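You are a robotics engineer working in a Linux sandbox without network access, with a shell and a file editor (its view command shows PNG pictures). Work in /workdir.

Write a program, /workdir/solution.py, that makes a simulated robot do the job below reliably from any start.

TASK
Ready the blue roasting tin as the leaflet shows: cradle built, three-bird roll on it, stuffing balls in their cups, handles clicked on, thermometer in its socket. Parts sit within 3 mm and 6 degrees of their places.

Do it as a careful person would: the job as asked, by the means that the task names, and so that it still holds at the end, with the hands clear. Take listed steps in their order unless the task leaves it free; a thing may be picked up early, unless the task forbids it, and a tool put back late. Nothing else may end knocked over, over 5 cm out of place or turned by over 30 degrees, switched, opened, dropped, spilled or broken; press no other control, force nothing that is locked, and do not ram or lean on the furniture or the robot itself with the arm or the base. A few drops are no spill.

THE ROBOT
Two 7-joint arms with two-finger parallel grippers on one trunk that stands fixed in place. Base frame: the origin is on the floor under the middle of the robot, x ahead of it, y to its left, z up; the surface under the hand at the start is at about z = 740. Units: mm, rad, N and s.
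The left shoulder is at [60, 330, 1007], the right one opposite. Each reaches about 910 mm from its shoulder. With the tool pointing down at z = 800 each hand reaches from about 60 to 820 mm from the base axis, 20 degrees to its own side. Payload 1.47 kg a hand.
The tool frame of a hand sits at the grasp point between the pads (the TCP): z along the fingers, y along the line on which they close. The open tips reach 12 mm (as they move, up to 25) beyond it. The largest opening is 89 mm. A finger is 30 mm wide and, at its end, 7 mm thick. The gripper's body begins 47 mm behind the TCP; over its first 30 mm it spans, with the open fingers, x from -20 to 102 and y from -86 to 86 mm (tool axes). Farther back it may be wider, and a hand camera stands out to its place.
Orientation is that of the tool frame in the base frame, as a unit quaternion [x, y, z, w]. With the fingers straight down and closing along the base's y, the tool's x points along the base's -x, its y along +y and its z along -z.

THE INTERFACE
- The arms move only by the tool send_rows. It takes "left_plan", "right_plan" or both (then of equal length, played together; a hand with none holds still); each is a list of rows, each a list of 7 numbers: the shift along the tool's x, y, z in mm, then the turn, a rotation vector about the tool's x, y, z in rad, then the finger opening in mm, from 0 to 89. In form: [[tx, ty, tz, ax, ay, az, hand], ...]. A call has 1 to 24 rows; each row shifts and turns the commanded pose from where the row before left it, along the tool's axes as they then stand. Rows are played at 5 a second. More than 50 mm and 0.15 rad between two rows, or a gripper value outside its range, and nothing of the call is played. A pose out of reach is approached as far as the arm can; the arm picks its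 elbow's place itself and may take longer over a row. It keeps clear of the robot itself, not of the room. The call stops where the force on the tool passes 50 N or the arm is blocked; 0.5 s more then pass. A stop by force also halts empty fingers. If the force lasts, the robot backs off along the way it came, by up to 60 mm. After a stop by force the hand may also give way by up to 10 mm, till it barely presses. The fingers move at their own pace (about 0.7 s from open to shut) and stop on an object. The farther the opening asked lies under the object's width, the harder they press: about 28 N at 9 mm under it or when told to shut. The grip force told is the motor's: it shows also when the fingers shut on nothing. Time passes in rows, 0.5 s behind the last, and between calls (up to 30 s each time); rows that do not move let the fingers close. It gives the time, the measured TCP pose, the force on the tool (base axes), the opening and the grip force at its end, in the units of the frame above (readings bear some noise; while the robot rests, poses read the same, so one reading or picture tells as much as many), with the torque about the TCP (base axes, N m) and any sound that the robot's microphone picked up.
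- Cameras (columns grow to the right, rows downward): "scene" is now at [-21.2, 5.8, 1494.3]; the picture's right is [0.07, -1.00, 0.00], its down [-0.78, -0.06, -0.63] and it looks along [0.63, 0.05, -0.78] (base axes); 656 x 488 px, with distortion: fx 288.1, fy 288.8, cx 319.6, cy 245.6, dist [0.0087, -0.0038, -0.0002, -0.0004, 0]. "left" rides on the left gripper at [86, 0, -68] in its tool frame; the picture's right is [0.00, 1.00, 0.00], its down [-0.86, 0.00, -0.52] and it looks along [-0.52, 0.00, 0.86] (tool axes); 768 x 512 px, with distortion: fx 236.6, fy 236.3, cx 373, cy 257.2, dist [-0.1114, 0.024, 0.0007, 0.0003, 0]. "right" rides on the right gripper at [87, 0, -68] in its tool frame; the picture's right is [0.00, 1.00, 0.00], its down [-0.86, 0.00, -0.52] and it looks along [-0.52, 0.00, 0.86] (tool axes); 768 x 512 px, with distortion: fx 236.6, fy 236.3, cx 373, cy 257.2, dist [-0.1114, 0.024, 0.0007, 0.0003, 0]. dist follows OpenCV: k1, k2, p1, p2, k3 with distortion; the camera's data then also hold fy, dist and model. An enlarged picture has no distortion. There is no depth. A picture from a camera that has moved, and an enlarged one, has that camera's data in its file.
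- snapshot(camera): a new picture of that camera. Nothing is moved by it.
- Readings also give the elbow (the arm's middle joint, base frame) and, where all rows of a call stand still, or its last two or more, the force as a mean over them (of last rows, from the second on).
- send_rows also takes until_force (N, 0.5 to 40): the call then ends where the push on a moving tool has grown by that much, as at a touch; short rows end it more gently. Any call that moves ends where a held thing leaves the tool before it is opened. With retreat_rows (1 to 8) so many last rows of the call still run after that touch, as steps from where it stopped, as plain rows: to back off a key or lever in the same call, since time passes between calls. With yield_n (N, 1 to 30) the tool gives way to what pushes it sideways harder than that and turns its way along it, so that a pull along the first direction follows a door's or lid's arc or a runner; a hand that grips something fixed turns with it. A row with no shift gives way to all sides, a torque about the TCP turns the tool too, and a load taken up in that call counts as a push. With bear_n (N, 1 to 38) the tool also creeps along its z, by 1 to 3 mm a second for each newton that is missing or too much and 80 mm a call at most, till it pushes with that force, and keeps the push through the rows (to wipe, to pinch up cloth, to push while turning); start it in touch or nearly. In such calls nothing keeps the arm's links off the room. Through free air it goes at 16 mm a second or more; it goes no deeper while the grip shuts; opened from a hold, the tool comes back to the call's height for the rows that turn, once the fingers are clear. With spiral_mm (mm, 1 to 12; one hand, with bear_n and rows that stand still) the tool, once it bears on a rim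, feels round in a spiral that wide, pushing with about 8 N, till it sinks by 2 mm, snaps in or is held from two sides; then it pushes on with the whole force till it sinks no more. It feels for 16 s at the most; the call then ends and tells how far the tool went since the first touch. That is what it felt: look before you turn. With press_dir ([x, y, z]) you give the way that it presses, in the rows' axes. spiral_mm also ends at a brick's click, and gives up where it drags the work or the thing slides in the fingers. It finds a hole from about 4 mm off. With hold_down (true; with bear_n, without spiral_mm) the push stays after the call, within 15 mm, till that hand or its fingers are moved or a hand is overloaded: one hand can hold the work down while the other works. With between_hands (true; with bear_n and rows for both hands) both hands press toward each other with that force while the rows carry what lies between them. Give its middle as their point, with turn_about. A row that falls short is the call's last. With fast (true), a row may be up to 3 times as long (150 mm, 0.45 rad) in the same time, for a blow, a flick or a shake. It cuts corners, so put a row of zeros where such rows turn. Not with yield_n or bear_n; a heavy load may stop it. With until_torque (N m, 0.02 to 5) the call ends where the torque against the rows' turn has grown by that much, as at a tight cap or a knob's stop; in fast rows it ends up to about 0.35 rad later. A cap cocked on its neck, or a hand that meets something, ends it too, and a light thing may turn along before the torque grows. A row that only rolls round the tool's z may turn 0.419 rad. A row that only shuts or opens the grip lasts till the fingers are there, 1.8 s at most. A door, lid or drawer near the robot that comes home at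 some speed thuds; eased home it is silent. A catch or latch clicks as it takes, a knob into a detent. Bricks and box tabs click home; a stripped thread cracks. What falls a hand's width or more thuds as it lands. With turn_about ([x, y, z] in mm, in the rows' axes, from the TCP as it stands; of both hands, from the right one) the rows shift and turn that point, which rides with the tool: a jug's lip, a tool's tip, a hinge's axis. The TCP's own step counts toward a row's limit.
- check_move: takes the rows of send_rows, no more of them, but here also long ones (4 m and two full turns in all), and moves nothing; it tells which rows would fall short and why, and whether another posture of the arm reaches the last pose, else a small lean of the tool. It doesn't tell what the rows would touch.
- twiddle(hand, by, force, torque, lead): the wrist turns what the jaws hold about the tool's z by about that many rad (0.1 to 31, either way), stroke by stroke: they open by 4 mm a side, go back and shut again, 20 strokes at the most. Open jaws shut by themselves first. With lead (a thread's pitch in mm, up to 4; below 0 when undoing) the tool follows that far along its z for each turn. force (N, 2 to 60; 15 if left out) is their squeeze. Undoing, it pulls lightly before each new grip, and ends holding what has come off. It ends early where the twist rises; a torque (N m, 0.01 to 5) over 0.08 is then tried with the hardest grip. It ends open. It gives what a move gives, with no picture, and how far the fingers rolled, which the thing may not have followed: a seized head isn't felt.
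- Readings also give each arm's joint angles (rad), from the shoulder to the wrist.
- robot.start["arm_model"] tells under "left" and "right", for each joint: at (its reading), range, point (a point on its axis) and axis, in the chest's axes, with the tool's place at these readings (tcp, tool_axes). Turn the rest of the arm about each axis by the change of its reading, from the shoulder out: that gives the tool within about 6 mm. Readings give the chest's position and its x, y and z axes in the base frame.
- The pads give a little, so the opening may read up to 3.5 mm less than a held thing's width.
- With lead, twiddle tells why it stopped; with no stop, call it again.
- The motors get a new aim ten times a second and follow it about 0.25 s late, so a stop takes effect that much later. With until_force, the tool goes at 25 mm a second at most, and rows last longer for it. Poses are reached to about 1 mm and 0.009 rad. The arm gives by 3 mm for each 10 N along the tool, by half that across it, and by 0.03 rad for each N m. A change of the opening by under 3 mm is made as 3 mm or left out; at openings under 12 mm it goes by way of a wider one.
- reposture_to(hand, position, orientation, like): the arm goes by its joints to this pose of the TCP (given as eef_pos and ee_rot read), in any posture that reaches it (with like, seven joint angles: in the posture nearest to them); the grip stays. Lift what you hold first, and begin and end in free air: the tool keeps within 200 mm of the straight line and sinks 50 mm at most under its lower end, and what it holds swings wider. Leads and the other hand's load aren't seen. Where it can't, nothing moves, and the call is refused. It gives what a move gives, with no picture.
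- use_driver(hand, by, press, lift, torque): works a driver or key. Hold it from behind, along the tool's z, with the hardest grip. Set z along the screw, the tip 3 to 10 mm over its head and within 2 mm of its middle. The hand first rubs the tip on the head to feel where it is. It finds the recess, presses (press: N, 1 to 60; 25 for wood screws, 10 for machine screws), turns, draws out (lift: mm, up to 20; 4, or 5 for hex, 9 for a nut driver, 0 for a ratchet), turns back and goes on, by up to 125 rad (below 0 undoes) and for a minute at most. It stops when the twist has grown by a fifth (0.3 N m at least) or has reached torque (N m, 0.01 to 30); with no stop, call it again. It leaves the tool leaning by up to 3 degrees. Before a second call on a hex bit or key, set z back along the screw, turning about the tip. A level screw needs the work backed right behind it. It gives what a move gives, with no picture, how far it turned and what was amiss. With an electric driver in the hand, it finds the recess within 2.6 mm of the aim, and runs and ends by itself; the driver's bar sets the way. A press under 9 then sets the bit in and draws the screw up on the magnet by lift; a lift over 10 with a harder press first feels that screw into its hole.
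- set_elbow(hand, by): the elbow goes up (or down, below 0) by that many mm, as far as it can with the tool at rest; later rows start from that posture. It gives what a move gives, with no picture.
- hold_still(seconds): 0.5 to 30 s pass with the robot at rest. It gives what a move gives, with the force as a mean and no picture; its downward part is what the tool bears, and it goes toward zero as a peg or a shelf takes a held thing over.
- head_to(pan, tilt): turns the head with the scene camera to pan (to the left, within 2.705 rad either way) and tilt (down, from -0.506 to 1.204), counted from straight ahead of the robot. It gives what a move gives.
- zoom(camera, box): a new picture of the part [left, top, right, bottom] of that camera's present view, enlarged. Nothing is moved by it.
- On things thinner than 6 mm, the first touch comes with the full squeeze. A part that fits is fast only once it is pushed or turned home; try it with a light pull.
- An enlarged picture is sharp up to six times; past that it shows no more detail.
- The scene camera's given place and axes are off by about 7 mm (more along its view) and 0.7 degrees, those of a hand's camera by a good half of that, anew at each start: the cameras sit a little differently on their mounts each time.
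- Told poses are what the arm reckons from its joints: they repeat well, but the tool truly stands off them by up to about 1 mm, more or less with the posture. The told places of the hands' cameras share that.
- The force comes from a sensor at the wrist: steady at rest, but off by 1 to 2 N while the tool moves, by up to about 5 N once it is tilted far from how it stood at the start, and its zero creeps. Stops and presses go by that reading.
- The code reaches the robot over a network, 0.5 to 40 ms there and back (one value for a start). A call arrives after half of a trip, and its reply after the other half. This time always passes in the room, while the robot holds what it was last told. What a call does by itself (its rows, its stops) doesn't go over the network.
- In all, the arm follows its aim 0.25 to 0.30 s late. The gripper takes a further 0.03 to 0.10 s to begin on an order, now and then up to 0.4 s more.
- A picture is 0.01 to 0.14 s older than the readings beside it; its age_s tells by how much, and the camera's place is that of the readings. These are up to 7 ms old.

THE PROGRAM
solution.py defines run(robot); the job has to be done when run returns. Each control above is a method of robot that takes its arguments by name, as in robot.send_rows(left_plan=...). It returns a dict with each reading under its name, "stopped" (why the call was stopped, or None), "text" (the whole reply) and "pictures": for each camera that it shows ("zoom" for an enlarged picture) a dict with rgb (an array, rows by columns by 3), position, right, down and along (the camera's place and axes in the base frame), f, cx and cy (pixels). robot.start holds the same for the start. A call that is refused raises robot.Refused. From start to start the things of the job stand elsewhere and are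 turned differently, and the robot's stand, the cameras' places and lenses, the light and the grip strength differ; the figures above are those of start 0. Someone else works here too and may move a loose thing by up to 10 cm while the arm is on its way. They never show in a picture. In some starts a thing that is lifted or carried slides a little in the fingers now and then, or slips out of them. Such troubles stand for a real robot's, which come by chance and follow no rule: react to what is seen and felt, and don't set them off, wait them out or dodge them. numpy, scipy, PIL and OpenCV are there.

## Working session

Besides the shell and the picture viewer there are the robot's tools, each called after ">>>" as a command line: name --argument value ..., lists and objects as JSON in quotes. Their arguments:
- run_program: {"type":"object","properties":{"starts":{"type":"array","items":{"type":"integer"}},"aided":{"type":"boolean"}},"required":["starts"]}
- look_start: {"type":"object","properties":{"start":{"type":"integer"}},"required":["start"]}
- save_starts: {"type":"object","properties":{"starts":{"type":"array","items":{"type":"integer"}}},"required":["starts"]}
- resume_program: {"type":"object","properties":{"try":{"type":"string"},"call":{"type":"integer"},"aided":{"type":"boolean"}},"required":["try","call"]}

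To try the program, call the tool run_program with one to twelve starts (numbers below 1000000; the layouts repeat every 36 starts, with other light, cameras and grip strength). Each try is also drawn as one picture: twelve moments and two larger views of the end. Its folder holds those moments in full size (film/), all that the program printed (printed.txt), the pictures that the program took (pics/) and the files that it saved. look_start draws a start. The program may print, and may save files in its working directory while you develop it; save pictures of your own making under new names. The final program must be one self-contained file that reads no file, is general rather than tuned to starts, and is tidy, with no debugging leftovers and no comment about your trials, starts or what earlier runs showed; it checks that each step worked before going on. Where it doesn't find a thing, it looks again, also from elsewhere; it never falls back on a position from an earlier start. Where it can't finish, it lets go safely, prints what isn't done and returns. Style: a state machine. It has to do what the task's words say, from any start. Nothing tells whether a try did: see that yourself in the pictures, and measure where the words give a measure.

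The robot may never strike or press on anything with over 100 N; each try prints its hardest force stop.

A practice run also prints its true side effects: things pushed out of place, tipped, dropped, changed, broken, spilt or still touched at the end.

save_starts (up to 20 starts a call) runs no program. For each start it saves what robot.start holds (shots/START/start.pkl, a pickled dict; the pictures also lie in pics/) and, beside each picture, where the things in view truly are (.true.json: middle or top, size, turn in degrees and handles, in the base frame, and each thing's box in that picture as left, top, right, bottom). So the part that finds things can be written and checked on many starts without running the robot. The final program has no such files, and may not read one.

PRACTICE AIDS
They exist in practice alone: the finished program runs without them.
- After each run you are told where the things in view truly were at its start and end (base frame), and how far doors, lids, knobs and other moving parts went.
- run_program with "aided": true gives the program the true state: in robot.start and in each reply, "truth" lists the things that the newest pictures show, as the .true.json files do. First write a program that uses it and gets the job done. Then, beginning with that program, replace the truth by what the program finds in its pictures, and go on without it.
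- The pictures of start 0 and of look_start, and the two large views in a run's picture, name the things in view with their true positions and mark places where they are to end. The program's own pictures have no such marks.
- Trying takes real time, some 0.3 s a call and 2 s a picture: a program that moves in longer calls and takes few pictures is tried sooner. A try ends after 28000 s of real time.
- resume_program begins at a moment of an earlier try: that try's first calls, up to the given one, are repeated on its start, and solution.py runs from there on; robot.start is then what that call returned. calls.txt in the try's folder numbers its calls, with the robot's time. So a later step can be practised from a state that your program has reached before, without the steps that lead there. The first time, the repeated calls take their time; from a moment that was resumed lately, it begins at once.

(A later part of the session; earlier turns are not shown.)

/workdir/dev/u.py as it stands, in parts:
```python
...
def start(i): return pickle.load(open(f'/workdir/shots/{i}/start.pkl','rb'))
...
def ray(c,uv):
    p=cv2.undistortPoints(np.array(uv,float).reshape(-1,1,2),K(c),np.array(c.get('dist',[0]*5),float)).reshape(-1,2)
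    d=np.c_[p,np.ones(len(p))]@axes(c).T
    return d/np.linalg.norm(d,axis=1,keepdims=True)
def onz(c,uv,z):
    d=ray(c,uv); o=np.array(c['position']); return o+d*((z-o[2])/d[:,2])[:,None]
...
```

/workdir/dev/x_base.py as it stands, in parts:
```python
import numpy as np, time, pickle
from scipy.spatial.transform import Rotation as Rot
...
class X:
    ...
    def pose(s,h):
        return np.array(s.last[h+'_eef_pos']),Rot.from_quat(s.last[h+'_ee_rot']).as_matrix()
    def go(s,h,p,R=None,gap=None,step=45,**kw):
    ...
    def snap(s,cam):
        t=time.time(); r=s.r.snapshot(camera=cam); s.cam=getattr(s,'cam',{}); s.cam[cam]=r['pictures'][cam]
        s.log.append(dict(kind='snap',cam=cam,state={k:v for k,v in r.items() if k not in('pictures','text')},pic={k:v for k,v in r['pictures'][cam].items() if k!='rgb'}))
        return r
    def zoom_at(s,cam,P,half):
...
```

View /workdir/m1.png

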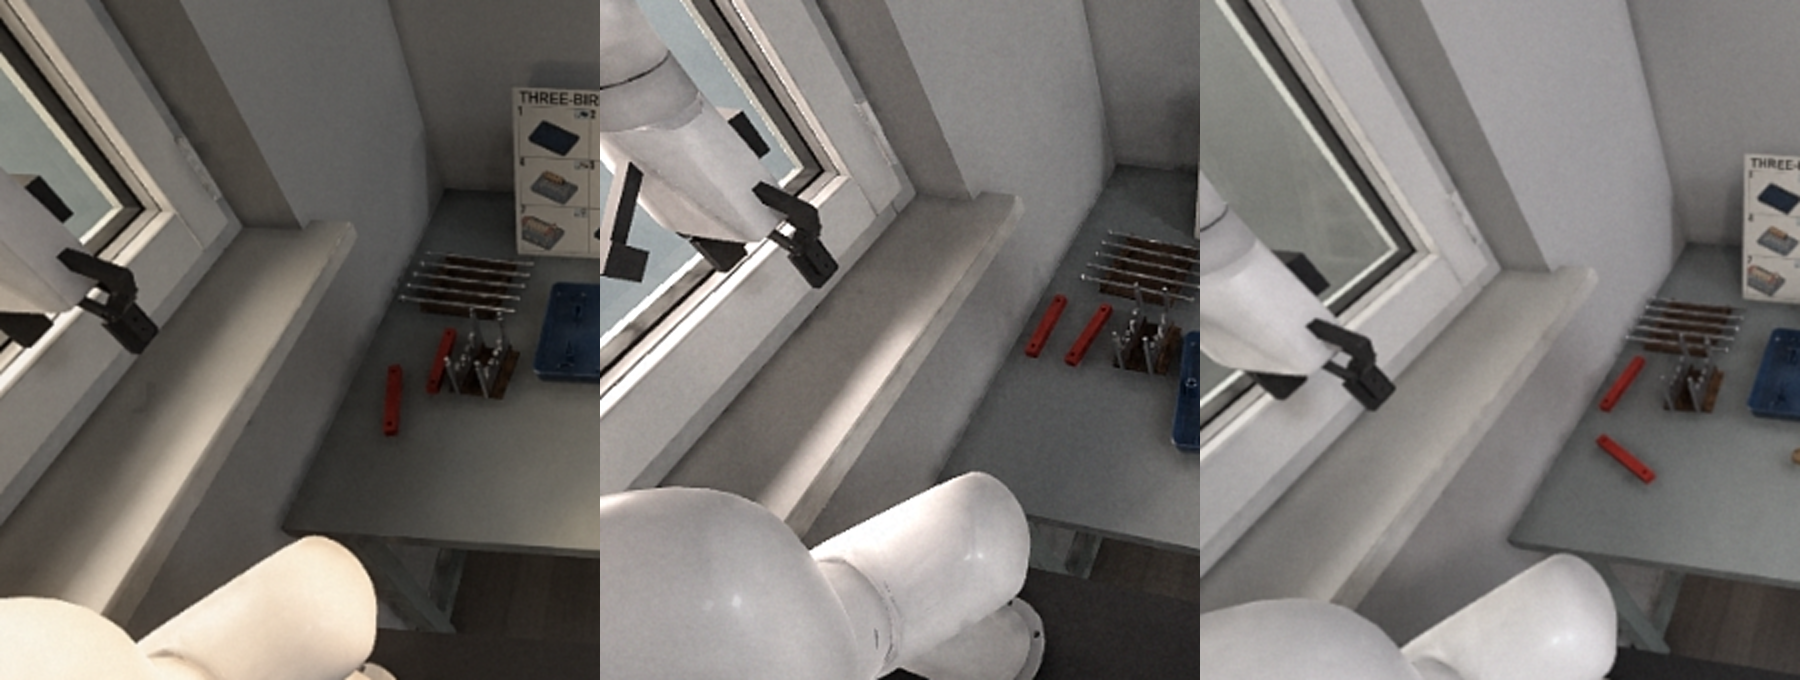

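```bash
cd /workdir/dev; python3 - <<'E'
from u import *
def uv(k,x,y): return [(x-600*k)/2,y/2+60]
pts={0:dict(c1=(283,529),c2=(445,189),sill=(353,224),sb=(355,238),rev=(304,226),win=(243,226),s2=(108,622)),
     9:dict(c2=(1116,165),sill=(1019,197),sb=(1022,210),rev=(970,197),win=(915,193),s2=(790,528)),
     11:dict(c1=(1510,541),c2=(1686,244),sill=(1594,268),sb=(1597,280),rev=(1548,270),win=(1500,268))}
for k,i in enumerate((0,9,11)):
    c=start(i)['pictures']['scene']
    print(i)
    for n in ('c1','c2'):
        if n in pts[i]: print(n,onz(c,[uv(k,*pts[i][n])],740))
    for z in (900,950,1000):
        print(z,[ (n,onz(c,[uv(k,*pts[i][n])],z)[0][:2].round().tolist()) for n in ('sill','rev','win')])
c=start(0)['pictures']['scene']
print('leaflet',onz(c,[[259,187],[364,192]],740))
for x in (900,920,950,980):
    d=ray(c,[[256,104],[371,108]]); print(x,c['position']+d*((x-c['position'][0])/d[:,0])[:,None])
E
```

```text
0
c1 [[272.82 517.92 740.  ]]
c2 [[1077.89  523.97  740.  ]]
900 [('sill', [735.0, 538.0]), ('rev', [724.0, 616.0]), ('win', [716.0, 716.0])]
950 [('sill', [671.0, 493.0]), ('rev', [661.0, 565.0]), ('win', [654.0, 656.0])]
1000 [('sill', [608.0, 448.0]), ('rev', [598.0, 514.0]), ('win', [592.0, 597.0])]
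9
c2 [[1022.26  518.02  740.  ]]
900 [('sill', [680.0, 538.0]), ('rev', [663.0, 617.0]), ('win', [654.0, 711.0])]
950 [('sill', [621.0, 494.0]), ('rev', [605.0, 566.0]), ('win', [596.0, 652.0])]
1000 [('sill', [561.0, 450.0]), ('rev', [547.0, 515.0]), ('win', [539.0, 593.0])]
11
c1 [[296.38 567.62 740.  ]]
c2 [[1137.33  591.31  740.  ]]
900 [('sill', [785.0, 618.0]), ('rev', [766.0, 704.0]), ('win', [758.0, 800.0])]
950 [('sill', [719.0, 568.0]), ('rev', [701.0, 646.0]), ('win', [694.0, 735.0])]
1000 [('sill', [652.0, 518.0]), ('rev', [636.0, 589.0]), ('win', [630.0, 669.0])]
leaflet [[ 868.95  314.85  740.  ]
 [ 869.39 -105.29  740.  ]]
900 [[ 900.    278.38 1055.71]
 [ 900.    -90.21 1055.94]]
920 [[ 920.    284.3  1046.18]
 [ 920.    -92.29 1046.42]]
950 [[ 950.    293.18 1031.9 ]
 [ 950.    -95.42 1032.15]]
980 [[ 980.    302.05 1017.62]
 [ 980.    -98.54 1017.87]]
```

```bash
cd /workdir; cat >> dev/x_base.py <<'E'

def rodr(a,t):
    K=np.array([[0,-a[2],a[1]],[a[2],0,-a[0]],[-a[1],a[0],0]]); return np.eye(3)+np.sin(t)*K+(1-np.cos(t))*K@K
def fkj(m,q):
    R=np.eye(3);t=np.array([0,0,1007.]);pts=[];ax=[]
    for i in range(7):
        p=np.array(m['point'][i]); a=np.array(m['axis'][i]); a=a/np.linalg.norm(a); pts.append(R@p+t); ax.append(R@a)
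        Ri=rodr(a,q[i]-m['at'][i]); t=R@(p-Ri@p)+t; R=R@Ri
    P=R@np.array(m['tcp'])+t; ax=np.array(ax); pts=np.array(pts)
    return P,R@np.array(m['tool_axes']).T,np.vstack([np.cross(ax,P-pts).T/500,ax.T])
def ik(m,p,R):
    az=np.arctan2(p[1]-m['point'][0][1],p[0]-60)*m['axis'][0][2]
    q=np.array([az,0.2,0,1.6,0,1.3,0.])
    P,Q,J=fkj(m,q); q[6]=Rot.from_matrix(R@Q.T).as_rotvec()@J[3:,6]
    for i in range(100):
        P,Q,J=fkj(m,q); e=np.r_[(p-P)/500,Rot.from_matrix(R@Q.T).as_rotvec()]
        J[:,2]=0
        d=J.T@np.linalg.solve(J@J.T+1e-4*np.eye(6),e); q=q+d/max(1,np.abs(d).max()/0.3)
    return q,np.abs(e).max()
def _rep(s,h,p,R):
    q,e=ik(s.r.start['arm_model'][h],np.array(p,float),R)
    t=time.time(); t0=s.last['t']
    try: s.last=s.r.reposture_to(hand=h,position=[float(v) for v in p],orientation=Rot.from_matrix(R).as_quat().tolist(),like=q.tolist())
    except s.r.Refused as ex: print('REFUSED',ex,q.round(2),e); return
    p1,R1=s.pose(h)
    print('rep',h,'err',(p1-p).round(1),Rot.from_matrix(R1@R.T).as_rotvec().round(4),s.last['stopped'],'dt %.1f'%(s.last['t']-t0),'wall %.1f'%(time.time()-t),q.round(2),'%.3f'%e,np.round(s.last[h+'_joint angles'],2))
X.rep=_rep
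def _lookr(s,h,P,dist,R,half):
    ax=R@np.array([-0.52,0,0.86]); ax/=np.linalg.norm(ax)
    o=np.array(P)-ax*dist
    s.rep(h,o-R@np.array([86,0,-68.]),R)
    s.last=s.r.hold_still(seconds=0.5)
    return s.zoom_at(h,P,half)
X.lookr=_lookr
def ori(yaw,lean=0,az=0):
    # camera side points to yaw; the tips lean toward az
    a=np.radians(az)
    return Rot.from_rotvec(np.radians(lean)*np.array([np.sin(a),-np.cos(a),0])).as_matrix()@Rot.from_euler('z',yaw,degrees=True).as_matrix()@np.diag([1.,-1,-1])
E
cat dev/x_base.py > solution.py; cat >> solution.py <<'E'
def run(robot):
    x=X(robot)
    x.rep('left',[450,250,1000],ori(0)); print(x.last['text'])
    x.rep('right',[400,-350,1050],ori(0))
    for i in range(3):
        x.last=robot.hold_still(seconds=0.5); print(x.pose('left')[0])
    r=robot.check_move(left_plan=[[150,100,100,0,0,0.5,89],[300,0,0,0,0,0,89]]); print(r['text'])
    for p,R in (([600,250,950],ori(0)),([600,60,950],ori(0)),([600,60,950],ori(-90)),([600,60,950],ori(90)),([450,300,950],ori(0)),([700,330,950],ori(0,25,0)),([450,250,1000],ori(0)),([450,250,1000],ori(0)),([450,250,1000],ori(0))):
        x.go('left',p,R)
        for i in range(2):
            x.last=robot.hold_still(seconds=0.5); print('   ',x.pose('left')[0]-p,x.last['left_elbow'])
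    T=[565,60,755]
    for R in (ori(0,25,0),ori(-90,0,0),ori(90,0,0),ori(0,0,0),ori(-45,20,-45)):
        x.lookr('left',T,270,R,190)
    x.snap('left')
    pickle.dump(x.log,open('log.pkl','wb'))
E
```

```text
(no output)
```

>>> run_program --starts '[2]'

```text
start 2: the program ran to its end; ended at 67 s after 49 calls; force stops 0; side effects: none; picture: runs/004_start2/film.png
truly, at the start (base frame, mm): blue roasting tin middle [565.0, 60.0, 758.0], turned -90.0 degrees; cradle frame middle [505.0, 301.0, 791.0], turned -86.0 degrees; cradle frame middle [509.0, 253.0, 791.0], turned -86.0 degrees; cradle rod middle [611.0, 355.0, 759.0], turned -85.0 degrees; cradle rod middle [643.0, 358.0, 759.0], turned -85.0 degrees; cradle rod middle [675.0, 361.0, 759.0], turned -85.0 degrees; cradle rod middle [707.0, 363.0, 759.0], turned -85.0 degrees; cradle rod middle [739.0, 366.0, 759.0], turned -85.0 degrees; three-bird roll middle [629.0, -240.0, 772.0], turned -90.0 degrees; stuffing ball middle [370.0, 68.0, 755.0], turned -7.0 degrees; stuffing ball middle [732.0, -185.0, 755.0], turned 10.0 degrees; stuffing ball middle [539.0, -215.0, 759.0], turned 94.0 degrees; stuffing ball middle [397.0, -317.0, 755.0], turned 36.0 degrees; stuffing ball middle [496.0, -306.0, 759.0], turned 38.0 degrees; stuffing ball middle [313.0, -100.0, 755.0], turned 112.0 degrees; stuffing ball middle [750.0, -302.0, 755.0], turned 52.0 degrees
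truly, at the end (base frame, mm): blue roasting tin middle [565.0, 60.0, 758.0], turned -90.0 degrees; cradle frame middle [505.0, 301.0, 791.0], turned -86.0 degrees; cradle frame middle [509.0, 253.0, 791.0], turned -86.0 degrees; cradle rod middle [611.0, 355.0, 759.0], turned -85.0 degrees; cradle rod middle [643.0, 358.0, 759.0], turned -85.0 degrees; cradle rod middle [675.0, 361.0, 759.0], turned -85.0 degrees; cradle rod middle [707.0, 363.0, 759.0], turned -85.0 degrees; cradle rod middle [739.0, 366.0, 759.0], turned -85.0 degrees; three-bird roll middle [629.0, -240.0, 772.0], turned -90.0 degrees; stuffing ball middle [370.0, 68.0, 755.0], turned -7.0 degrees; stuffing ball middle [732.0, -185.0, 755.0], turned 10.0 degrees; stuffing ball middle [539.0, -215.0, 759.0], turned 94.0 degrees; stuffing ball middle [397.0, -317.0, 755.0], turned 36.0 degrees; stuffing ball middle [496.0, -306.0, 759.0], turned 38.0 degrees; stuffing ball middle [313.0, -100.0, 755.0], turned 112.0 degrees; stuffing ball middle [750.0, -302.0, 755.0], turned 52.0 degrees
.0, 236.0, 1243.3]
    [ 0.5  0.3 -0.1] [215.0, 236.0, 1243.3]
go left 12 err [-1.2 -0.1 -0.6] [ 0.    -0.006  0.004] None t 34.0 pics [] wall 0.9 F [0.1, 0.1, 0.2] gap 88.9 0.1 [0.363, -0.26, -0.269, 2.354, -0.08, 1.033, 0.147]
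    [-1.1 -0.6 -0.6] [40.9, 352.1, 1303.1]
    [-1.1 -0.6 -0.6] [40.9, 352.1, 1303.1]
go left 6 err [-0.3  0.  -0.7] [ 0.0032  0.0031 -0.0054] None t 37.9 pics [] wall 0.5 F [0.8, 0.6, 0.4] gap 88.9 0.0 [0.255, 0.325, -0.276, 1.852, 0.159, 0.548, -0.113]
    [-0.1 -0.1  0. ] [200.0, 308.0, 1269.1]
    [-0.1  0.   0. ] [200.0, 308.0, 1269.1]
go left 6 err [ 1.4 -0.8  1.3] [-0.006  0.     0.008] None t 41.7 pics [] wall 0.7 F [0.4, -0.1, 0.3] gap 88.9 0.1 [0.461, -0.264, -0.237, 2.208, -0.059, 1.189, 0.262]
    [ 0.6 -0.5  1.1] [41.0, 353.0, 1303.1]
    [ 0.5 -0.5  1.1] [41.0, 353.0, 1303.1]
go left 1 err [ 0.6 -0.8  0.1] [ 0.004  0.004 -0.002] None t 44.5 pics [] wall 0.2 F [0.5, 0.0, 0.1] gap 88.9 0.0 [0.463, -0.262, -0.234, 2.208, -0.066, 1.194, 0.258]
    [ 0.6 -0.7  0.1] [42.0, 353.0, 1303.0]
    [ 0.6 -0.6  0.1] [42.0, 353.0, 1303.0]
go left 1 err [-0.4  0.3 -0.5] [ 0.004 -0.004 -0.002] None t 47.2 pics [] wall 0.2 F [0.1, 0.1, -0.1] gap 88.9 0.1 [0.461, -0.272, -0.232, 2.222, -0.072, 1.183, 0.262]
    [-0.2  0.2 -0.4] [39.0, 354.0, 1302.9]
    [-0.3  0.2 -0.4] [39.0, 354.0, 1302.9]
rep left err [ 0.3 -0.1 -0.9] [ 0.0067  0.0031 -0.0026] None dt 1.5 wall 0.5 [ 0.56  0.12  0.    2.16 -0.45  0.54  0.91] 0.000 [ 0.56  0.12 -0.01  2.15 -0.45  0.54  0.91]
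zoom [206, 145, 540, 368] (512, 768, 3) 500.3 384.3 258.2 wall 0.6
rep left err [ 0.2 -0.6 -0. ] [-0.0014  0.0014  0.0028] None dt 2.9 wall 0.8 [ 0.57  0.48  0.    1.54  0.    1.12 -1.  ] 0.000 [ 0.55  0.48  0.02  1.54 -0.01  1.13 -1.  ]
zoom [206, 146, 539, 369] (512, 768, 3) 500.3 385.5 255.8 wall 0.6
rep left err [0.  0.3 0.6] [-0.0014 -0.0014 -0.0028] None dt 4.1 wall 1.0 [0.4  0.31 0.   1.79 0.   1.04 1.98] 0.000 [ 0.42  0.3  -0.02  1.79  0.01  1.04  1.97]
zoom [207, 146, 540, 368] (512, 768, 3) 503.1 383.0 257.0 wall 0.6
rep left err [ 0.3 -0.1 -0.6] [0.004 0.006 0.   ] None dt 2.5 wall 0.7 [0.45 0.56 0.   1.42 0.   1.17 0.45] 0.000 [ 0.44  0.56  0.02  1.41 -0.01  1.18  0.46]
zoom [207, 146, 540, 368] (512, 768, 3) 503.1 383.0 257.0 wall 0.6
rep left err [-0.3  0.5 -0.1] [-0.002  -0.0003  0.0034] None dt 1.8 wall 0.5 [ 0.46  0.16  0.    2.08  0.2   0.58 -0.47] 0.000 [ 0.47  0.16 -0.    2.08  0.21  0.57 -0.48]
zoom [207, 146, 540, 368] (512, 768, 3) 503.1 383.0 257.0 wall 0.6
```

```bash
cd /workdir; d=$(ls -d runs/* | tail -1); cat $d/printed.txt | head -80
```

```text
rep left err [0.  0.1 0.4] [0.002 0.    0.004] None dt 4.0 wall 1.0 [ 0.2  -0.26  0.    2.22 -0.    1.19  0.2 ] 0.000 [ 0.22 -0.26 -0.02  2.21 -0.01  1.19  0.21]
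t: 4.0
left_eef_pos: [450.0, 250.1, 1000.4]
left_ee_rot: [1.0, 0.002, 0.0, -0.001]
left_ft_force: [0.1, 0.0, -0.1]
left_wrist_torque: [-0.01, 0.01, -0.01]
left_finger_gap: 88.9
left_gripper_force: 0.1
left_joint angles: [0.222, -0.258, -0.017, 2.213, -0.007, 1.187, 0.211]
left_elbow: [37.2, 336.0, 1304.1]
right_eef_pos: [396.6, -238.7, 1062.4]
right_ee_rot: [0.0, 1.0, 0.0, 0.0]
right_ft_force: [0.2, 0.0, 0.2]
right_wrist_torque: [0.0, 0.02, 0.0]
right_finger_gap: 88.9
right_gripper_force: 0.0
right_joint angles: [1.318, -0.686, -0.754, 2.168, -0.45, 1.517, -2.426]
right_elbow: [56.1, -490.1, 1258.0]
chest position: [-0.1, 0.0, 1006.7]
chest axes: [[1.0, 0.0, 0.0], [0.0, 1.0, 0.0], [0.0, 0.0, 1.0]]
head pan, tilt: [0.122, 0.958]
rep right err [0.  0.1 0.5] [-0.002  0.    -0.002] None dt 3.5 wall 0.9 [-0.06 -0.47  0.    2.25  0.    1.36 -0.06] 0.000 [-0.05 -0.47 -0.    2.25 -0.    1.36 -0.05]
[ 449.9  250.  1000.4]
[ 449.9  250.1 1000.4]
[ 449.9  250.  1000.4]
left hand would fall short: row 2 (row 2: the arm is stretched; short by 158.0 mm and 0.0 rad; no clear posture reaches the last pose from here)
go left 4 err [-0.1 -0.8  0.7] [0.002 0.    0.002] None t 12.6 pics [] wall 0.5 F [0.2, 0.0, 0.0] gap 88.9 0.1 [0.187, 0.267, -0.042, 1.752, 0.01, 1.124, 0.143]
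    [-0.1 -0.8  0.7] [186.0, 307.9, 1275.9]
    [-0.1 -0.8  0.7] [186.0, 307.9, 1275.9]
go left 5 err [-0.9  0.9  0.5] [ 0.     0.    -0.002] None t 16.1 pics [] wall 0.4 F [0.3, 0.1, -0.2] gap 88.9 0.0 [0.415, 0.468, 0.063, 1.463, -0.03, 1.213, 0.48]
    [-0.8  0.   0.2] [222.0, 255.0, 1245.1]
    [-0.8  0.   0.3] [222.0, 255.0, 1245.1]
go left 12 err [-0.1  0.3 -0.6] [-0.0014  0.0014  0.0028] None t 21.8 pics [] wall 1.1 F [0.2, 0.1, 0.0] gap 88.9 0.0 [0.227, 0.489, 0.307, 1.457, -0.15, 1.218, -1.014]
    [ 0.   0.3 -0.6] [232.8, 273.8, 1241.9]
    [ 0.   0.3 -0.6] [232.8, 273.8, 1241.9]
go left 23 err [ 0.4  0.5 -0.1] [ 0.      0.     -0.0028] None t 28.9 pics [] wall 1.6 F [0.2, 0.1, 0.1] gap 88.9 0.3 [0.593, 0.476, -0.171, 1.457, 0.082, 1.215, 1.983]
    [ 0.5  0.3 -0.2] [215.0, 236.0, 1243.3]
    [ 0.5  0.3 -0.1] [215.0, 236.0, 1243.3]
go left 12 err [-1.2 -0.1 -0.6] [ 0.    -0.006  0.004] None t 34.0 pics [] wall 0.9 F [0.1, 0.1, 0.2] gap 88.9 0.1 [0.363, -0.26, -0.269, 2.354, -0.08, 1.033, 0.147]
    [-1.1 -0.6 -0.6] [40.9, 352.1, 1303.1]
    [-1.1 -0.6 -0.6] [40.9, 352.1, 1303.1]
go left 6 err [-0.3  0.  -0.7] [ 0.0032  0.0031 -0.0054] None t 37.9 pics [] wall 0.5 F [0.8, 0.6, 0.4] gap 88.9 0.0 [0.255, 0.325, -0.276, 1.852, 0.159, 0.548, -0.113]
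    [-0.1 -0.1  0. ] [200.0, 308.0, 1269.1]
    [-0.1  0.   0. ] [200.0, 308.0, 1269.1]
go left 6 err [ 1.4 -0.8  1.3] [-0.006  0.     0.008] None t 41.7 pics [] wall 0.7 F [0.4, -0.1, 0.3] gap 88.9 0.1 [0.461, -0.264, -0.237, 2.208, -0.059, 1.189, 0.262]
    [ 0.6 -0.5  1.1] [41.0, 353.0, 1303.1]
    [ 0.5 -0.5  1.1] [41.0, 353.0, 1303.1]
go left 1 err [ 0.6 -0.8  0.1] [ 0.004  0.004 -0.002] None t 44.5 pics [] wall 0.2 F [0.5, 0.0, 0.1] gap 88.9 0.0 [0.463, -0.262, -0.234, 2.208, -0.066, 1.194, 0.258]
    [ 0.6 -0.7  0.1] [42.0, 353.0, 1303.0]
    [ 0.6 -0.6  0.1] [42.0, 353.0, 1303.0]
go left 1 err [-0.4  0.3 -0.5] [ 0.004 -0.004 -0.002] None t 47.2 pics [] wall 0.2 F [0.1, 0.1, -0.1] gap 88.9 0.1 [0.461, -0.272, -0.232, 2.222, -0.072, 1.183, 0.262]
    [-0.2  0.2 -0.4] [39.0, 354.0, 1302.9]
    [-0.3  0.2 -0.4] [39.0, 354.0, 1302.9]
rep left err [ 0.3 -0.1 -0.9] [ 0.0067  0.0031 -0.0026] None dt 1.5 wall 0.5 [ 0.56  0.12  0.    2.16 -0.45  0.54  0.91] 0.000 [ 0.56  0.12 -0.01  2.15 -0.45  0.54  0.91]
zoom [206, 145, 540, 368] (512, 768, 3) 500.3 384.3 258.2 wall 0.6
rep left err [ 0.2 -0.6 -0. ] [-0.0014  0.0014  0.0028] None dt 2.9 wall 0.8 [ 0.57  0.48  0.    1.54  0.    1.12 -1.  ] 0.000 [ 0.55  0.48  0.02  1.54 -0.01  1.13 -1.  ]
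zoom [206, 146, 539, 369] (512, 768, 3) 500.3 385.5 255.8 wall 0.6
rep left err [0.  0.3 0.6] [-0.0014 -0.0014 -0.0028] None dt 4.1 wall 1.0 [0.4  0.31 0.   1.79 0.   1.04 1.98] 0.000 [ 0.42  0.3  -0.02  1.79  0.01  1.04  1.97]
zoom [207, 146, 540, 368] (512, 768, 3) 503.1 383.0 257.0 wall 0.6
rep left err [ 0.3 -0.1 -0.6] [0.004 0.006 0.   ] None dt 2.5 wall 0.7 [0.45 0.56 0.   1.42 0.   1.17 0.45] 0.000 [ 0.44  0.56  0.02  1.41 -0.01  1.18  0.46]
zoom [207, 146, 540, 368] (512, 768, 3) 503.1 383.0 257.0 wall 0.6
rep left err [-0.3  0.5 -0.1] [-0.002  -0.0003  0.0034] None dt 1.8 wall 0.5 [ 0.46  0.16  0.    2.08  0.2   0.58 -0.47] 0.000 [ 0.47  0.16 -0.    2.08  0.21  0.57 -0.48]
zoom [207, 146, 540, 368] (512, 768, 3) 503.1 383.0 257.0 wall 0.6
```

```bash
cd /workdir; sed -i 's/^import numpy as np, time, pickle/import numpy as np, time, pickle, builtins\n_f=open("log.txt","w")\ndef print(*a): builtins.print(*a,file=_f,flush=True)/' dev/x_base.py
cat dev/x_base.py > solution.py; cat >> solution.py <<'E'
def run(robot):
    x=X(robot)
    x.rep('left',[550,150,900],ori(0))
    x.rep('right',[400,-350,1050],ori(0))
    p0=np.array([550,150,900.]); R0=ori(0)
    cmd=np.zeros(6)
    def st(d):
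        nonlocal cmd
        x.last=robot.send_rows(left_plan=[[*map(float,d),89]])
        cmd=cmd+d
        p,R=x.pose('left')
        print(cmd.round(4),(R0.T@(p-p0)-cmd[:3]).round(1),((Rot.from_matrix(R0.T@R).as_rotvec()-cmd[3:])*1000).round(),x.last['left_joint angles'],x.last['t'])
    st(np.zeros(6));st(np.zeros(6))
    for i in range(8): st(np.array([0.3,0,0,0,0,0]))
    for i in range(6): st(np.array([-0.3,0,0,0,0,0]))
    for i in range(6): st(np.array([0,0.3,0,0,0,0]))
    for i in range(6): st(np.array([0,0,0,0,0,0.002]))
    for i in range(6): st(np.array([0,0,3,0,0,0]))
    for i in range(3): st(np.array([0,0,-3,0,0,0]))
    for i in range(3): st(np.array([0,0,10,0,0,0]));st(np.array([0,0,-10,0,0,0]))
E
```

```text
(no output)
```

>>> run_program --starts '[2]'

```text
start 2: the program ran to its end; ended at 39 s after 45 calls; force stops 0; side effects: none; picture: runs/005_start2/film.png
truly, at the start (base frame, mm): blue roasting tin middle [565.0, 60.0, 758.0], turned -90.0 degrees; cradle frame middle [505.0, 301.0, 791.0], turned -86.0 degrees; cradle frame middle [509.0, 253.0, 791.0], turned -86.0 degrees; cradle rod middle [611.0, 355.0, 759.0], turned -85.0 degrees; cradle rod middle [643.0, 358.0, 759.0], turned -85.0 degrees; cradle rod middle [675.0, 361.0, 759.0], turned -85.0 degrees; cradle rod middle [707.0, 363.0, 759.0], turned -85.0 degrees; cradle rod middle [739.0, 366.0, 759.0], turned -85.0 degrees; three-bird roll middle [629.0, -240.0, 772.0], turned -90.0 degrees; stuffing ball middle [370.0, 68.0, 755.0], turned -7.0 degrees; stuffing ball middle [732.0, -185.0, 755.0], turned 10.0 degrees; stuffing ball middle [539.0, -215.0, 759.0], turned 94.0 degrees; stuffing ball middle [397.0, -317.0, 755.0], turned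 36.0 degrees; stuffing ball middle [496.0, -306.0, 759.0], turned 38.0 degrees; stuffing ball middle [313.0, -100.0, 755.0], turned 112.0 degrees; stuffing ball middle [750.0, -302.0, 755.0], turned 52.0 degrees
truly, at the end (base frame, mm): blue roasting tin middle [565.0, 60.0, 758.0], turned -90.0 degrees; cradle frame middle [505.0, 301.0, 791.0], turned -86.0 degrees; cradle frame middle [509.0, 253.0, 791.0], turned -86.0 degrees; cradle rod middle [611.0, 355.0, 759.0], turned -85.0 degrees; cradle rod middle [643.0, 358.0, 759.0], turned -85.0 degrees; cradle rod middle [675.0, 361.0, 759.0], turned -85.0 degrees; cradle rod middle [707.0, 363.0, 759.0], turned -85.0 degrees; cradle rod middle [739.0, 366.0, 759.0], turned -85.0 degrees; three-bird roll middle [629.0, -240.0, 772.0], turned -90.0 degrees; stuffing ball middle [370.0, 68.0, 755.0], turned -7.0 degrees; stuffing ball middle [732.0, -185.0, 755.0], turned 10.0 degrees; stuffing ball middle [539.0, -215.0, 759.0], turned 94.0 degrees; stuffing ball middle [397.0, -317.0, 755.0], turned 36.0 degrees; stuffing ball middle [496.0, -306.0, 759.0], turned 38.0 degrees; stuffing ball middle [313.0, -100.0, 755.0], turned 112.0 degrees; stuffing ball middle [750.0, -302.0, 755.0], turned 52.0 degrees
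```

```bash
cd /workdir; d=$(ls -d runs/* | tail -1); cat $d/log.txt | tr -s ' '
```

```text
rep left err [-0.2 0.2 0.4] [0. 0. 0.002] None dt 4.2 wall 1.1 [0.35 0.24 0. 1.94 0. 0.96 0.35] 0.000 [ 0.36 0.24 -0.01 1.94 0. 0.96 0.35]
rep right err [-0.5 0.4 -0.4] [-0.002 0.002 0.002] None dt 3.4 wall 1.0 [-0.06 -0.47 0. 2.25 0. 1.36 -0.06] 0.000 [-0.05 -0.47 -0. 2.25 -0. 1.36 -0.06]
[0. 0. 0. 0. 0. 0.] [-0.1 0. -0.3] [0. 0. 0.] [0.361, 0.241, -0.01, 1.939, 0.003, 0.963, 0.349] 8.3
[0. 0. 0. 0. 0. 0.] [-0.1 0. -0.3] [0. 0. 0.] [0.361, 0.241, -0.01, 1.939, 0.003, 0.963, 0.349] 9.0
[0.3 0. 0. 0. 0. 0. ] [-0.4 0. -0.3] [0. 0. 0.] [0.361, 0.241, -0.01, 1.939, 0.003, 0.963, 0.349] 9.8
[0.6 0. 0. 0. 0. 0. ] [ 0.5 -0.1 -0.3] [0. 0. 0.] [0.361, 0.243, -0.01, 1.936, 0.003, 0.963, 0.347] 10.5
[0.9 0. 0. 0. 0. 0. ] [ 0.2 -0.1 -0.3] [0. 0. 0.] [0.361, 0.243, -0.01, 1.936, 0.003, 0.963, 0.349] 11.2
[1.2 0. 0. 0. 0. 0. ] [-0.1 -0.1 -0.3] [0. 0. 0.] [0.361, 0.243, -0.01, 1.936, 0.003, 0.963, 0.349] 11.9
[1.5 0. 0. 0. 0. 0. ] [-0.4 -0.1 -0.3] [0. 0. 0.] [0.361, 0.243, -0.01, 1.936, 0.003, 0.963, 0.349] 12.6
[1.8 0. 0. 0. 0. 0. ] [ 0.3 -0.1 -0.2] [0. 0. 0.] [0.361, 0.246, -0.012, 1.93, 0.003, 0.965, 0.347] 13.4
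[2.1 0. 0. 0. 0. 0. ] [-0.2 -0.1 -0.2] [0. 0. 0.] [0.361, 0.246, -0.01, 1.932, 0.003, 0.965, 0.347] 14.1
[2.4 0. 0. 0. 0. 0. ] [-0.4 -0.1 -0.2] [0. 0. 0.] [0.361, 0.246, -0.01, 1.932, 0.003, 0.965, 0.347] 14.8
[2.1 0. 0. 0. 0. 0. ] [-0.1 -0.1 -0.2] [0. 0. 0.] [0.361, 0.246, -0.01, 1.932, 0.003, 0.965, 0.347] 15.5
[1.8 0. 0. 0. 0. 0. ] [ 0.2 -0.1 -0.2] [0. 0. 0.] [0.361, 0.246, -0.01, 1.932, 0.003, 0.965, 0.347] 16.2
[1.5 0. 0. 0. 0. 0. ] [ 0.5 -0.1 -0.2] [0. 0. 0.] [0.361, 0.246, -0.01, 1.932, 0.003, 0.965, 0.347] 17.0
[1.2 0. 0. 0. 0. 0. ] [-0.6 0.1 -0.2] [0. 0. 0.] [0.361, 0.243, -0.01, 1.936, 0.003, 0.963, 0.349] 17.7
[0.9 0. 0. 0. 0. 0. ] [-0.1 0. -0.2] [0. 0. 0.] [0.361, 0.243, -0.01, 1.936, 0.003, 0.963, 0.349] 18.4
[0.6 0. 0. 0. 0. 0. ] [ 0.2 0. -0.2] [0. 0. 0.] [0.361, 0.243, -0.01, 1.936, 0.003, 0.963, 0.349] 19.1
[0.6 0.3 0. 0. 0. 0. ] [ 0.2 -0.3 -0.2] [0. 0. 0.] [0.361, 0.243, -0.01, 1.936, 0.003, 0.963, 0.349] 19.9
[0.6 0.6 0. 0. 0. 0. ] [ 0.2 -0.6 -0.2] [0. 0. 0.] [0.361, 0.243, -0.01, 1.936, 0.003, 0.963, 0.349] 20.6
[0.6 0.9 0. 0. 0. 0. ] [ 0.4 0.3 -0.1] [0. 0. 0.] [0.363, 0.244, -0.01, 1.934, 0.003, 0.963, 0.351] 21.3
[0.6 1.2 0. 0. 0. 0. ] [ 0.4 -0.2 0. ] [0. 0. 0.] [0.363, 0.244, -0.01, 1.934, 0.003, 0.963, 0.351] 22.0
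[0.6 1.5 0. 0. 0. 0. ] [ 0.4 -0.5 -0.1] [0. 0. 0.] [0.363, 0.244, -0.01, 1.934, 0.003, 0.963, 0.351] 22.8
[0.6 1.8 0. 0. 0. 0. ] [-0.4 0.3 -0.3] [0. 0. 0.] [0.365, 0.243, -0.009, 1.936, 0.003, 0.963, 0.353] 23.5
[0.6 1.8 0. 0. 0. 0.002] [-0.3 0.2 -0.3] [ 0. 0. -2.] [0.365, 0.243, -0.009, 1.936, 0.003, 0.963, 0.353] 24.2
[0.6 1.8 0. 0. 0. 0.004] [-0.3 0.2 -0.3] [ 0. 0. -4.] [0.365, 0.243, -0.009, 1.936, 0.003, 0.963, 0.353] 24.9
[0.6 1.8 0. 0. 0. 0.006] [-0.3 0.2 -0.3] [ 0. 0. -6.] [0.365, 0.243, -0.009, 1.936, 0.003, 0.963, 0.353] 25.6
[0.6 1.8 0. 0. 0. 0.008] [-0.3 0.2 -0.3] [ 0. 0. -0.] [0.363, 0.243, -0.009, 1.936, 0.003, 0.963, 0.344] 26.4
[0.6 1.8 0. 0. 0. 0.01] [-0.3 0.2 -0.3] [ 0. 0. -2.] [0.363, 0.243, -0.009, 1.936, 0.003, 0.963, 0.344] 27.1
[0.6 1.8 0. 0. 0. 0.012] [-0.3 0.2 -0.3] [ 0. 0. -4.] [0.363, 0.243, -0.009, 1.936, 0.003, 0.963, 0.344] 27.8
[0.6 1.8 3. 0. 0. 0.012] [-0.2 0.3 0.1] [ 0. -2. -4.] [0.363, 0.248, -0.009, 1.937, 0.003, 0.956, 0.344] 28.5
[0.6 1.8 6. 0. 0. 0.012] [ 0.3 0.5 -0.2] [ 0. 0. -4.] [0.363, 0.251, -0.009, 1.941, 0.003, 0.949, 0.344] 29.3
[0.6 1.8 9. 0. 0. 0.012] [ 0.1 0.4 -0.2] [ 0. 0. -4.] [0.363, 0.257, -0.009, 1.944, 0.003, 0.941, 0.344] 30.0
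[ 0.6 1.8 12. 0. 0. 0.012] [0.1 0.3 0. ] [ 0. 0. -4.] [0.363, 0.26, -0.007, 1.948, 0.003, 0.934, 0.344] 30.7
[6.0e-01 1.8e+00 1.5e+01 0.0e+00 0.0e+00 1.2e-02] [ 0. -0.6 0. ] [ 0. 0. -4.] [0.361, 0.264, -0.009, 1.953, 0.003, 0.925, 0.342] 31.4
[6.0e-01 1.8e+00 1.8e+01 0.0e+00 0.0e+00 1.2e-02] [0.5 0.5 0. ] [ 0. 0. -4.] [0.363, 0.271, -0.007, 1.955, 0.003, 0.918, 0.344] 32.2
[6.0e-01 1.8e+00 1.5e+01 0.0e+00 0.0e+00 1.2e-02] [ 0.1 -0.7 -0.1] [ 0. 0. -4.] [0.361, 0.264, -0.009, 1.953, 0.003, 0.925, 0.342] 32.9
[ 0.6 1.8 12. 0. 0. 0.012] [ 0.1 -0.2 0.4] [ 0. 0. -4.] [0.361, 0.26, -0.007, 1.95, 0.003, 0.932, 0.344] 33.6
[0.6 1.8 9. 0. 0. 0.012] [ 0.2 0.1 -0.4] [ 0. 0. -4.] [0.361, 0.257, -0.007, 1.944, 0.002, 0.941, 0.344] 34.3
[6.0e-01 1.8e+00 1.9e+01 0.0e+00 0.0e+00 1.2e-02] [-0.3 -0.2 -0.3] [ 0. 0. -4.] [0.361, 0.269, -0.007, 1.958, 0.003, 0.915, 0.344] 35.1
[0.6 1.8 9. 0. 0. 0.012] [ 0.1 -0.2 0.6] [ 0. 0. -4.] [0.361, 0.257, -0.007, 1.946, 0.002, 0.939, 0.344] 35.8
[6.0e-01 1.8e+00 1.9e+01 0.0e+00 0.0e+00 1.2e-02] [ 0.3 0.3 -0.2] [ 0. 0. -4.] [0.361, 0.271, -0.005, 1.957, 0.002, 0.915, 0.344] 36.5
[0.6 1.8 9. 0. 0. 0.012] [-0.5 0. 0.6] [ 0. 0. -4.] [0.36, 0.255, -0.005, 1.948, 0.002, 0.937, 0.344] 37.2
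[6.0e-01 1.8e+00 1.9e+01 0.0e+00 0.0e+00 1.2e-02] [ 0. 0.1 -0.4] [ 0. 0. -4.] [0.36, 0.271, -0.005, 1.957, 0.002, 0.915, 0.344] 38.0
[0.6 1.8 9. 0. 0. 0.012] [-0.3 0. 0.3] [ 0. 0. -4.] [0.36, 0.255, -0.005, 1.948, 0.002, 0.939, 0.344] 38.7
```

```bash
cd /workdir; cat dev/x_base.py > solution.py; cat >> solution.py <<'E'
def run(robot):
    x=X(robot)
    x.rep('left',[450,250,1000],ori(0))
    x.rep('right',[400,-350,1050],ori(0))
    T=[565,60,755]
    for R in (ori(0,25,0),ori(-90,0,0),ori(90,0,0),ori(0,0,0),ori(-45,20,-45),ori(-135,0,0)):
        x.lookr('left',T,250,R,190)
        x.zoom_at('left',[565,-50,760],80)
    F=[507,277,790]
    for R,d in ((ori(0,25,0),210),(ori(-90,0,0),220),(ori(-90,25,90),270),(ori(-45,0,0),220),(ori(-135,0,0),220),(ori(0,0,0),220)):
        x.lookr('left',F,d,R,100)
    for R,d in ((ori(0,25,0),220),(ori(-90,0,0),230),(ori(-135,0,0),230)):
        x.lookr('left',[675,361,759],d,R,150)
        x.zoom_at('left',[660,270,759],60)
    for R,d in ((ori(-90,0,0),240),(ori(-45,0,0),240),(ori(-135,0,0),240)):
        x.lookr('left',[410,420,750],d,R,150)
    x.rep('left',[450,200,1000],ori(-90))
    for R,d in ((ori(-135,0,0),230),(ori(90,20,-20),230),(ori(160,10,0),230)):
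        x.lookr('left',[725,10,780],d,R,60)
    x.rep('left',[400,100,950],ori(0))
    for R,d in ((ori(0,25,0),220),(ori(90,0,0),230),(ori(-90,0,0),230),(ori(0,0,0),230)):
        x.lookr('right',[629,-240,772],d,R,120)
        x.zoom_at('right',[539,-215,759],40)
    x.lookr('right',[400,100,980],330,ori(-90,35,90),130)
    x.go('left',[400,100,950],gap=30); x.last=robot.hold_still(seconds=1); x.zoom_at('right',[400,100,980],130); x.snap('left')
    x.rep('left',[400,100,950],ori(90)); x.zoom_at('right',[400,100,980],130)
    x.go('left',[400,100,950],gap=89); x.last=robot.hold_still(seconds=1); x.zoom_at('right',[400,100,980],130); x.snap('left')
    x.go('left',[400,100,950],gap=0); x.last=robot.hold_still(seconds=1); x.zoom_at('right',[400,100,980],130); x.snap('left')
    pickle.dump(x.log,open('log.pkl','wb'))
E
```

```text
(no output)
```

>>> run_program --starts '[2]'

```text
start 2: the program ran to its end; ended at 117 s after 109 calls; force stops 0; side effects: none; picture: runs/006_start2/film.png
truly, at the start (base frame, mm): blue roasting tin middle [565.0, 60.0, 758.0], turned -90.0 degrees; cradle frame middle [505.0, 301.0, 791.0], turned -86.0 degrees; cradle frame middle [509.0, 253.0, 791.0], turned -86.0 degrees; cradle rod middle [611.0, 355.0, 759.0], turned -85.0 degrees; cradle rod middle [643.0, 358.0, 759.0], turned -85.0 degrees; cradle rod middle [675.0, 361.0, 759.0], turned -85.0 degrees; cradle rod middle [707.0, 363.0, 759.0], turned -85.0 degrees; cradle rod middle [739.0, 366.0, 759.0], turned -85.0 degrees; three-bird roll middle [629.0, -240.0, 772.0], turned -90.0 degrees; stuffing ball middle [370.0, 68.0, 755.0], turned -7.0 degrees; stuffing ball middle [732.0, -185.0, 755.0], turned 10.0 degrees; stuffing ball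 middle [539.0, -215.0, 759.0], turned 94.0 degrees; stuffing ball middle [397.0, -317.0, 755.0], turned 36.0 degrees; stuffing ball middle [496.0, -306.0, 759.0], turned 38.0 degrees; stuffing ball middle [313.0, -100.0, 755.0], turned 112.0 degrees; stuffing ball middle [750.0, -302.0, 755.0], turned 52.0 degrees
truly, at the end (base frame, mm): blue roasting tin middle [565.0, 60.0, 758.0], turned -90.0 degrees; cradle frame middle [505.0, 301.0, 791.0], turned -86.0 degrees; cradle frame middle [509.0, 253.0, 791.0], turned -86.0 degrees; cradle rod middle [611.0, 355.0, 759.0], turned -85.0 degrees; cradle rod middle [643.0, 358.0, 759.0], turned -85.0 degrees; cradle rod middle [675.0, 361.0, 759.0], turned -85.0 degrees; cradle rod middle [707.0, 363.0, 759.0], turned -85.0 degrees; cradle rod middle [739.0, 366.0, 759.0], turned -85.0 degrees; three-bird roll middle [629.0, -240.0, 772.0], turned -90.0 degrees; stuffing ball middle [370.0, 68.0, 755.0], turned -7.0 degrees; stuffing ball middle [732.0, -185.0, 755.0], turned 10.0 degrees; stuffing ball middle [539.0, -215.0, 759.0], turned 94.0 degrees; stuffing ball middle [397.0, -317.0, 755.0], turned 36.0 degrees; stuffing ball middle [496.0, -306.0, 759.0], turned 38.0 degrees; stuffing ball middle [313.0, -100.0, 755.0], turned 112.0 degrees; stuffing ball middle [750.0, -302.0, 755.0], turned 52.0 degrees
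```

```bash
cd /workdir; d=$(ls -d runs/* | tail -1); grep -v '^zoom' $d/log.txt | cut -c1-90 | grep -v 'None dt' ; cat > dev/sheet.py <<'E'
import sys,glob,cv2,numpy as np
run=sys.argv[1]; fs=sorted(glob.glob(f'/workdir/runs/{run}*/pics/*.png'))
a,b=int(sys.argv[2]),int(sys.argv[3]); w=int(sys.argv[4]) if len(sys.argv)>4 else 300; cols=int(sys.argv[5]) if len(sys.argv)>5 else 6
ims=[]
for f in fs:
    n=int(f.split('/')[-1].split('_')[0])
    if a<=n<=b:
        im=cv2.resize(cv2.imread(f),(w,w*2//3),interpolation=cv2.INTER_AREA); cv2.putText(im,str(n),(3,16),0,0.55,(0,255,255),2); ims.append(im)
while len(ims)%cols: ims.append(ims[0]*0)
cv2.imwrite('/workdir/m1.png',np.vstack([np.hstack(ims[k:k+cols]) for k in range(0,len(ims),cols)]))
E
python3 dev/sheet.py 006 1 999 260 7
```

```text
REFUSED it found no way there; nothing moved [ 0.49  1.14  0.    0.46  0.    1.54 -1.86] 0
go left 1 err [-0.2  0.2 -0.3] [0. 0. 0.] None t 107.5 pics [] wall 0.3 F [0.6, 0.4, 0.3] 
go left 1 err [ 0.  -0.1 -0.2] [0. 0. 0.] None t 112.8 pics [] wall 0.3 F [0.2, 0.8, 0.2] 
go left 1 err [-0.2  0.   0. ] [0. 0. 0.] None t 115.7 pics [] wall 0.3 F [0.4, 0.4, 0.5] 
```

View /workdir/m1.png

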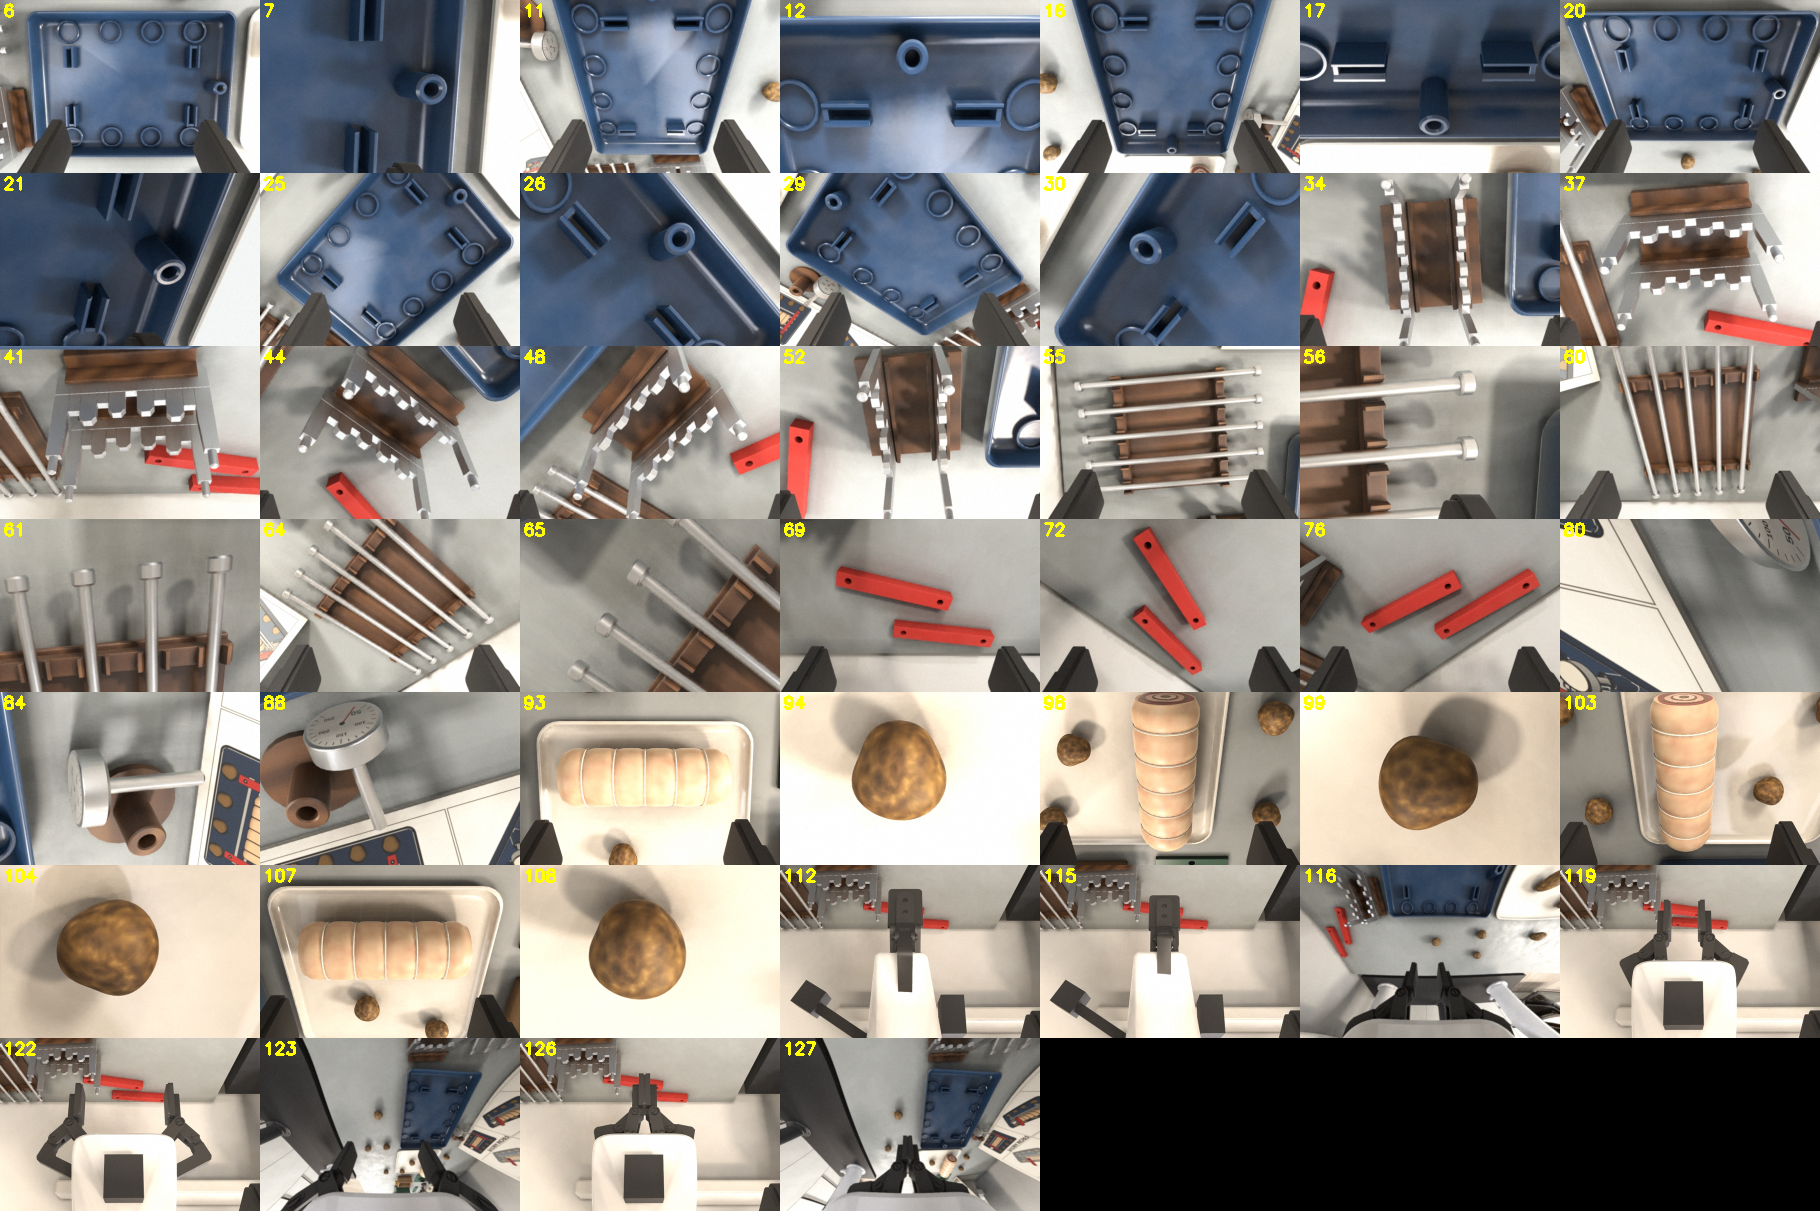

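```bash
cd /workdir; cat > dev/cat.py <<'E'
import sys,glob,cv2,numpy as np
run=sys.argv[1]; w=int(sys.argv[2]); cols=int(sys.argv[3]); ims=[]
for n in sys.argv[4:]:
    f=glob.glob(f'/workdir/runs/{run}*/pics/{int(n):03d}_*.png')[0]
    im=cv2.resize(cv2.imread(f),(w,w*2//3),interpolation=cv2.INTER_AREA); cv2.putText(im,str(n),(3,16),0,0.55,(0,255,255),2); ims.append(im)
while len(ims)%cols: ims.append(ims[0]*0)
cv2.imwrite('/workdir/m1.png',np.vstack([np.hstack(ims[k:k+cols]) for k in range(0,len(ims),cols)]))
E
python3 dev/cat.py 006 768 2 84 88 115 119 122 116
```

```text
(no output)
```

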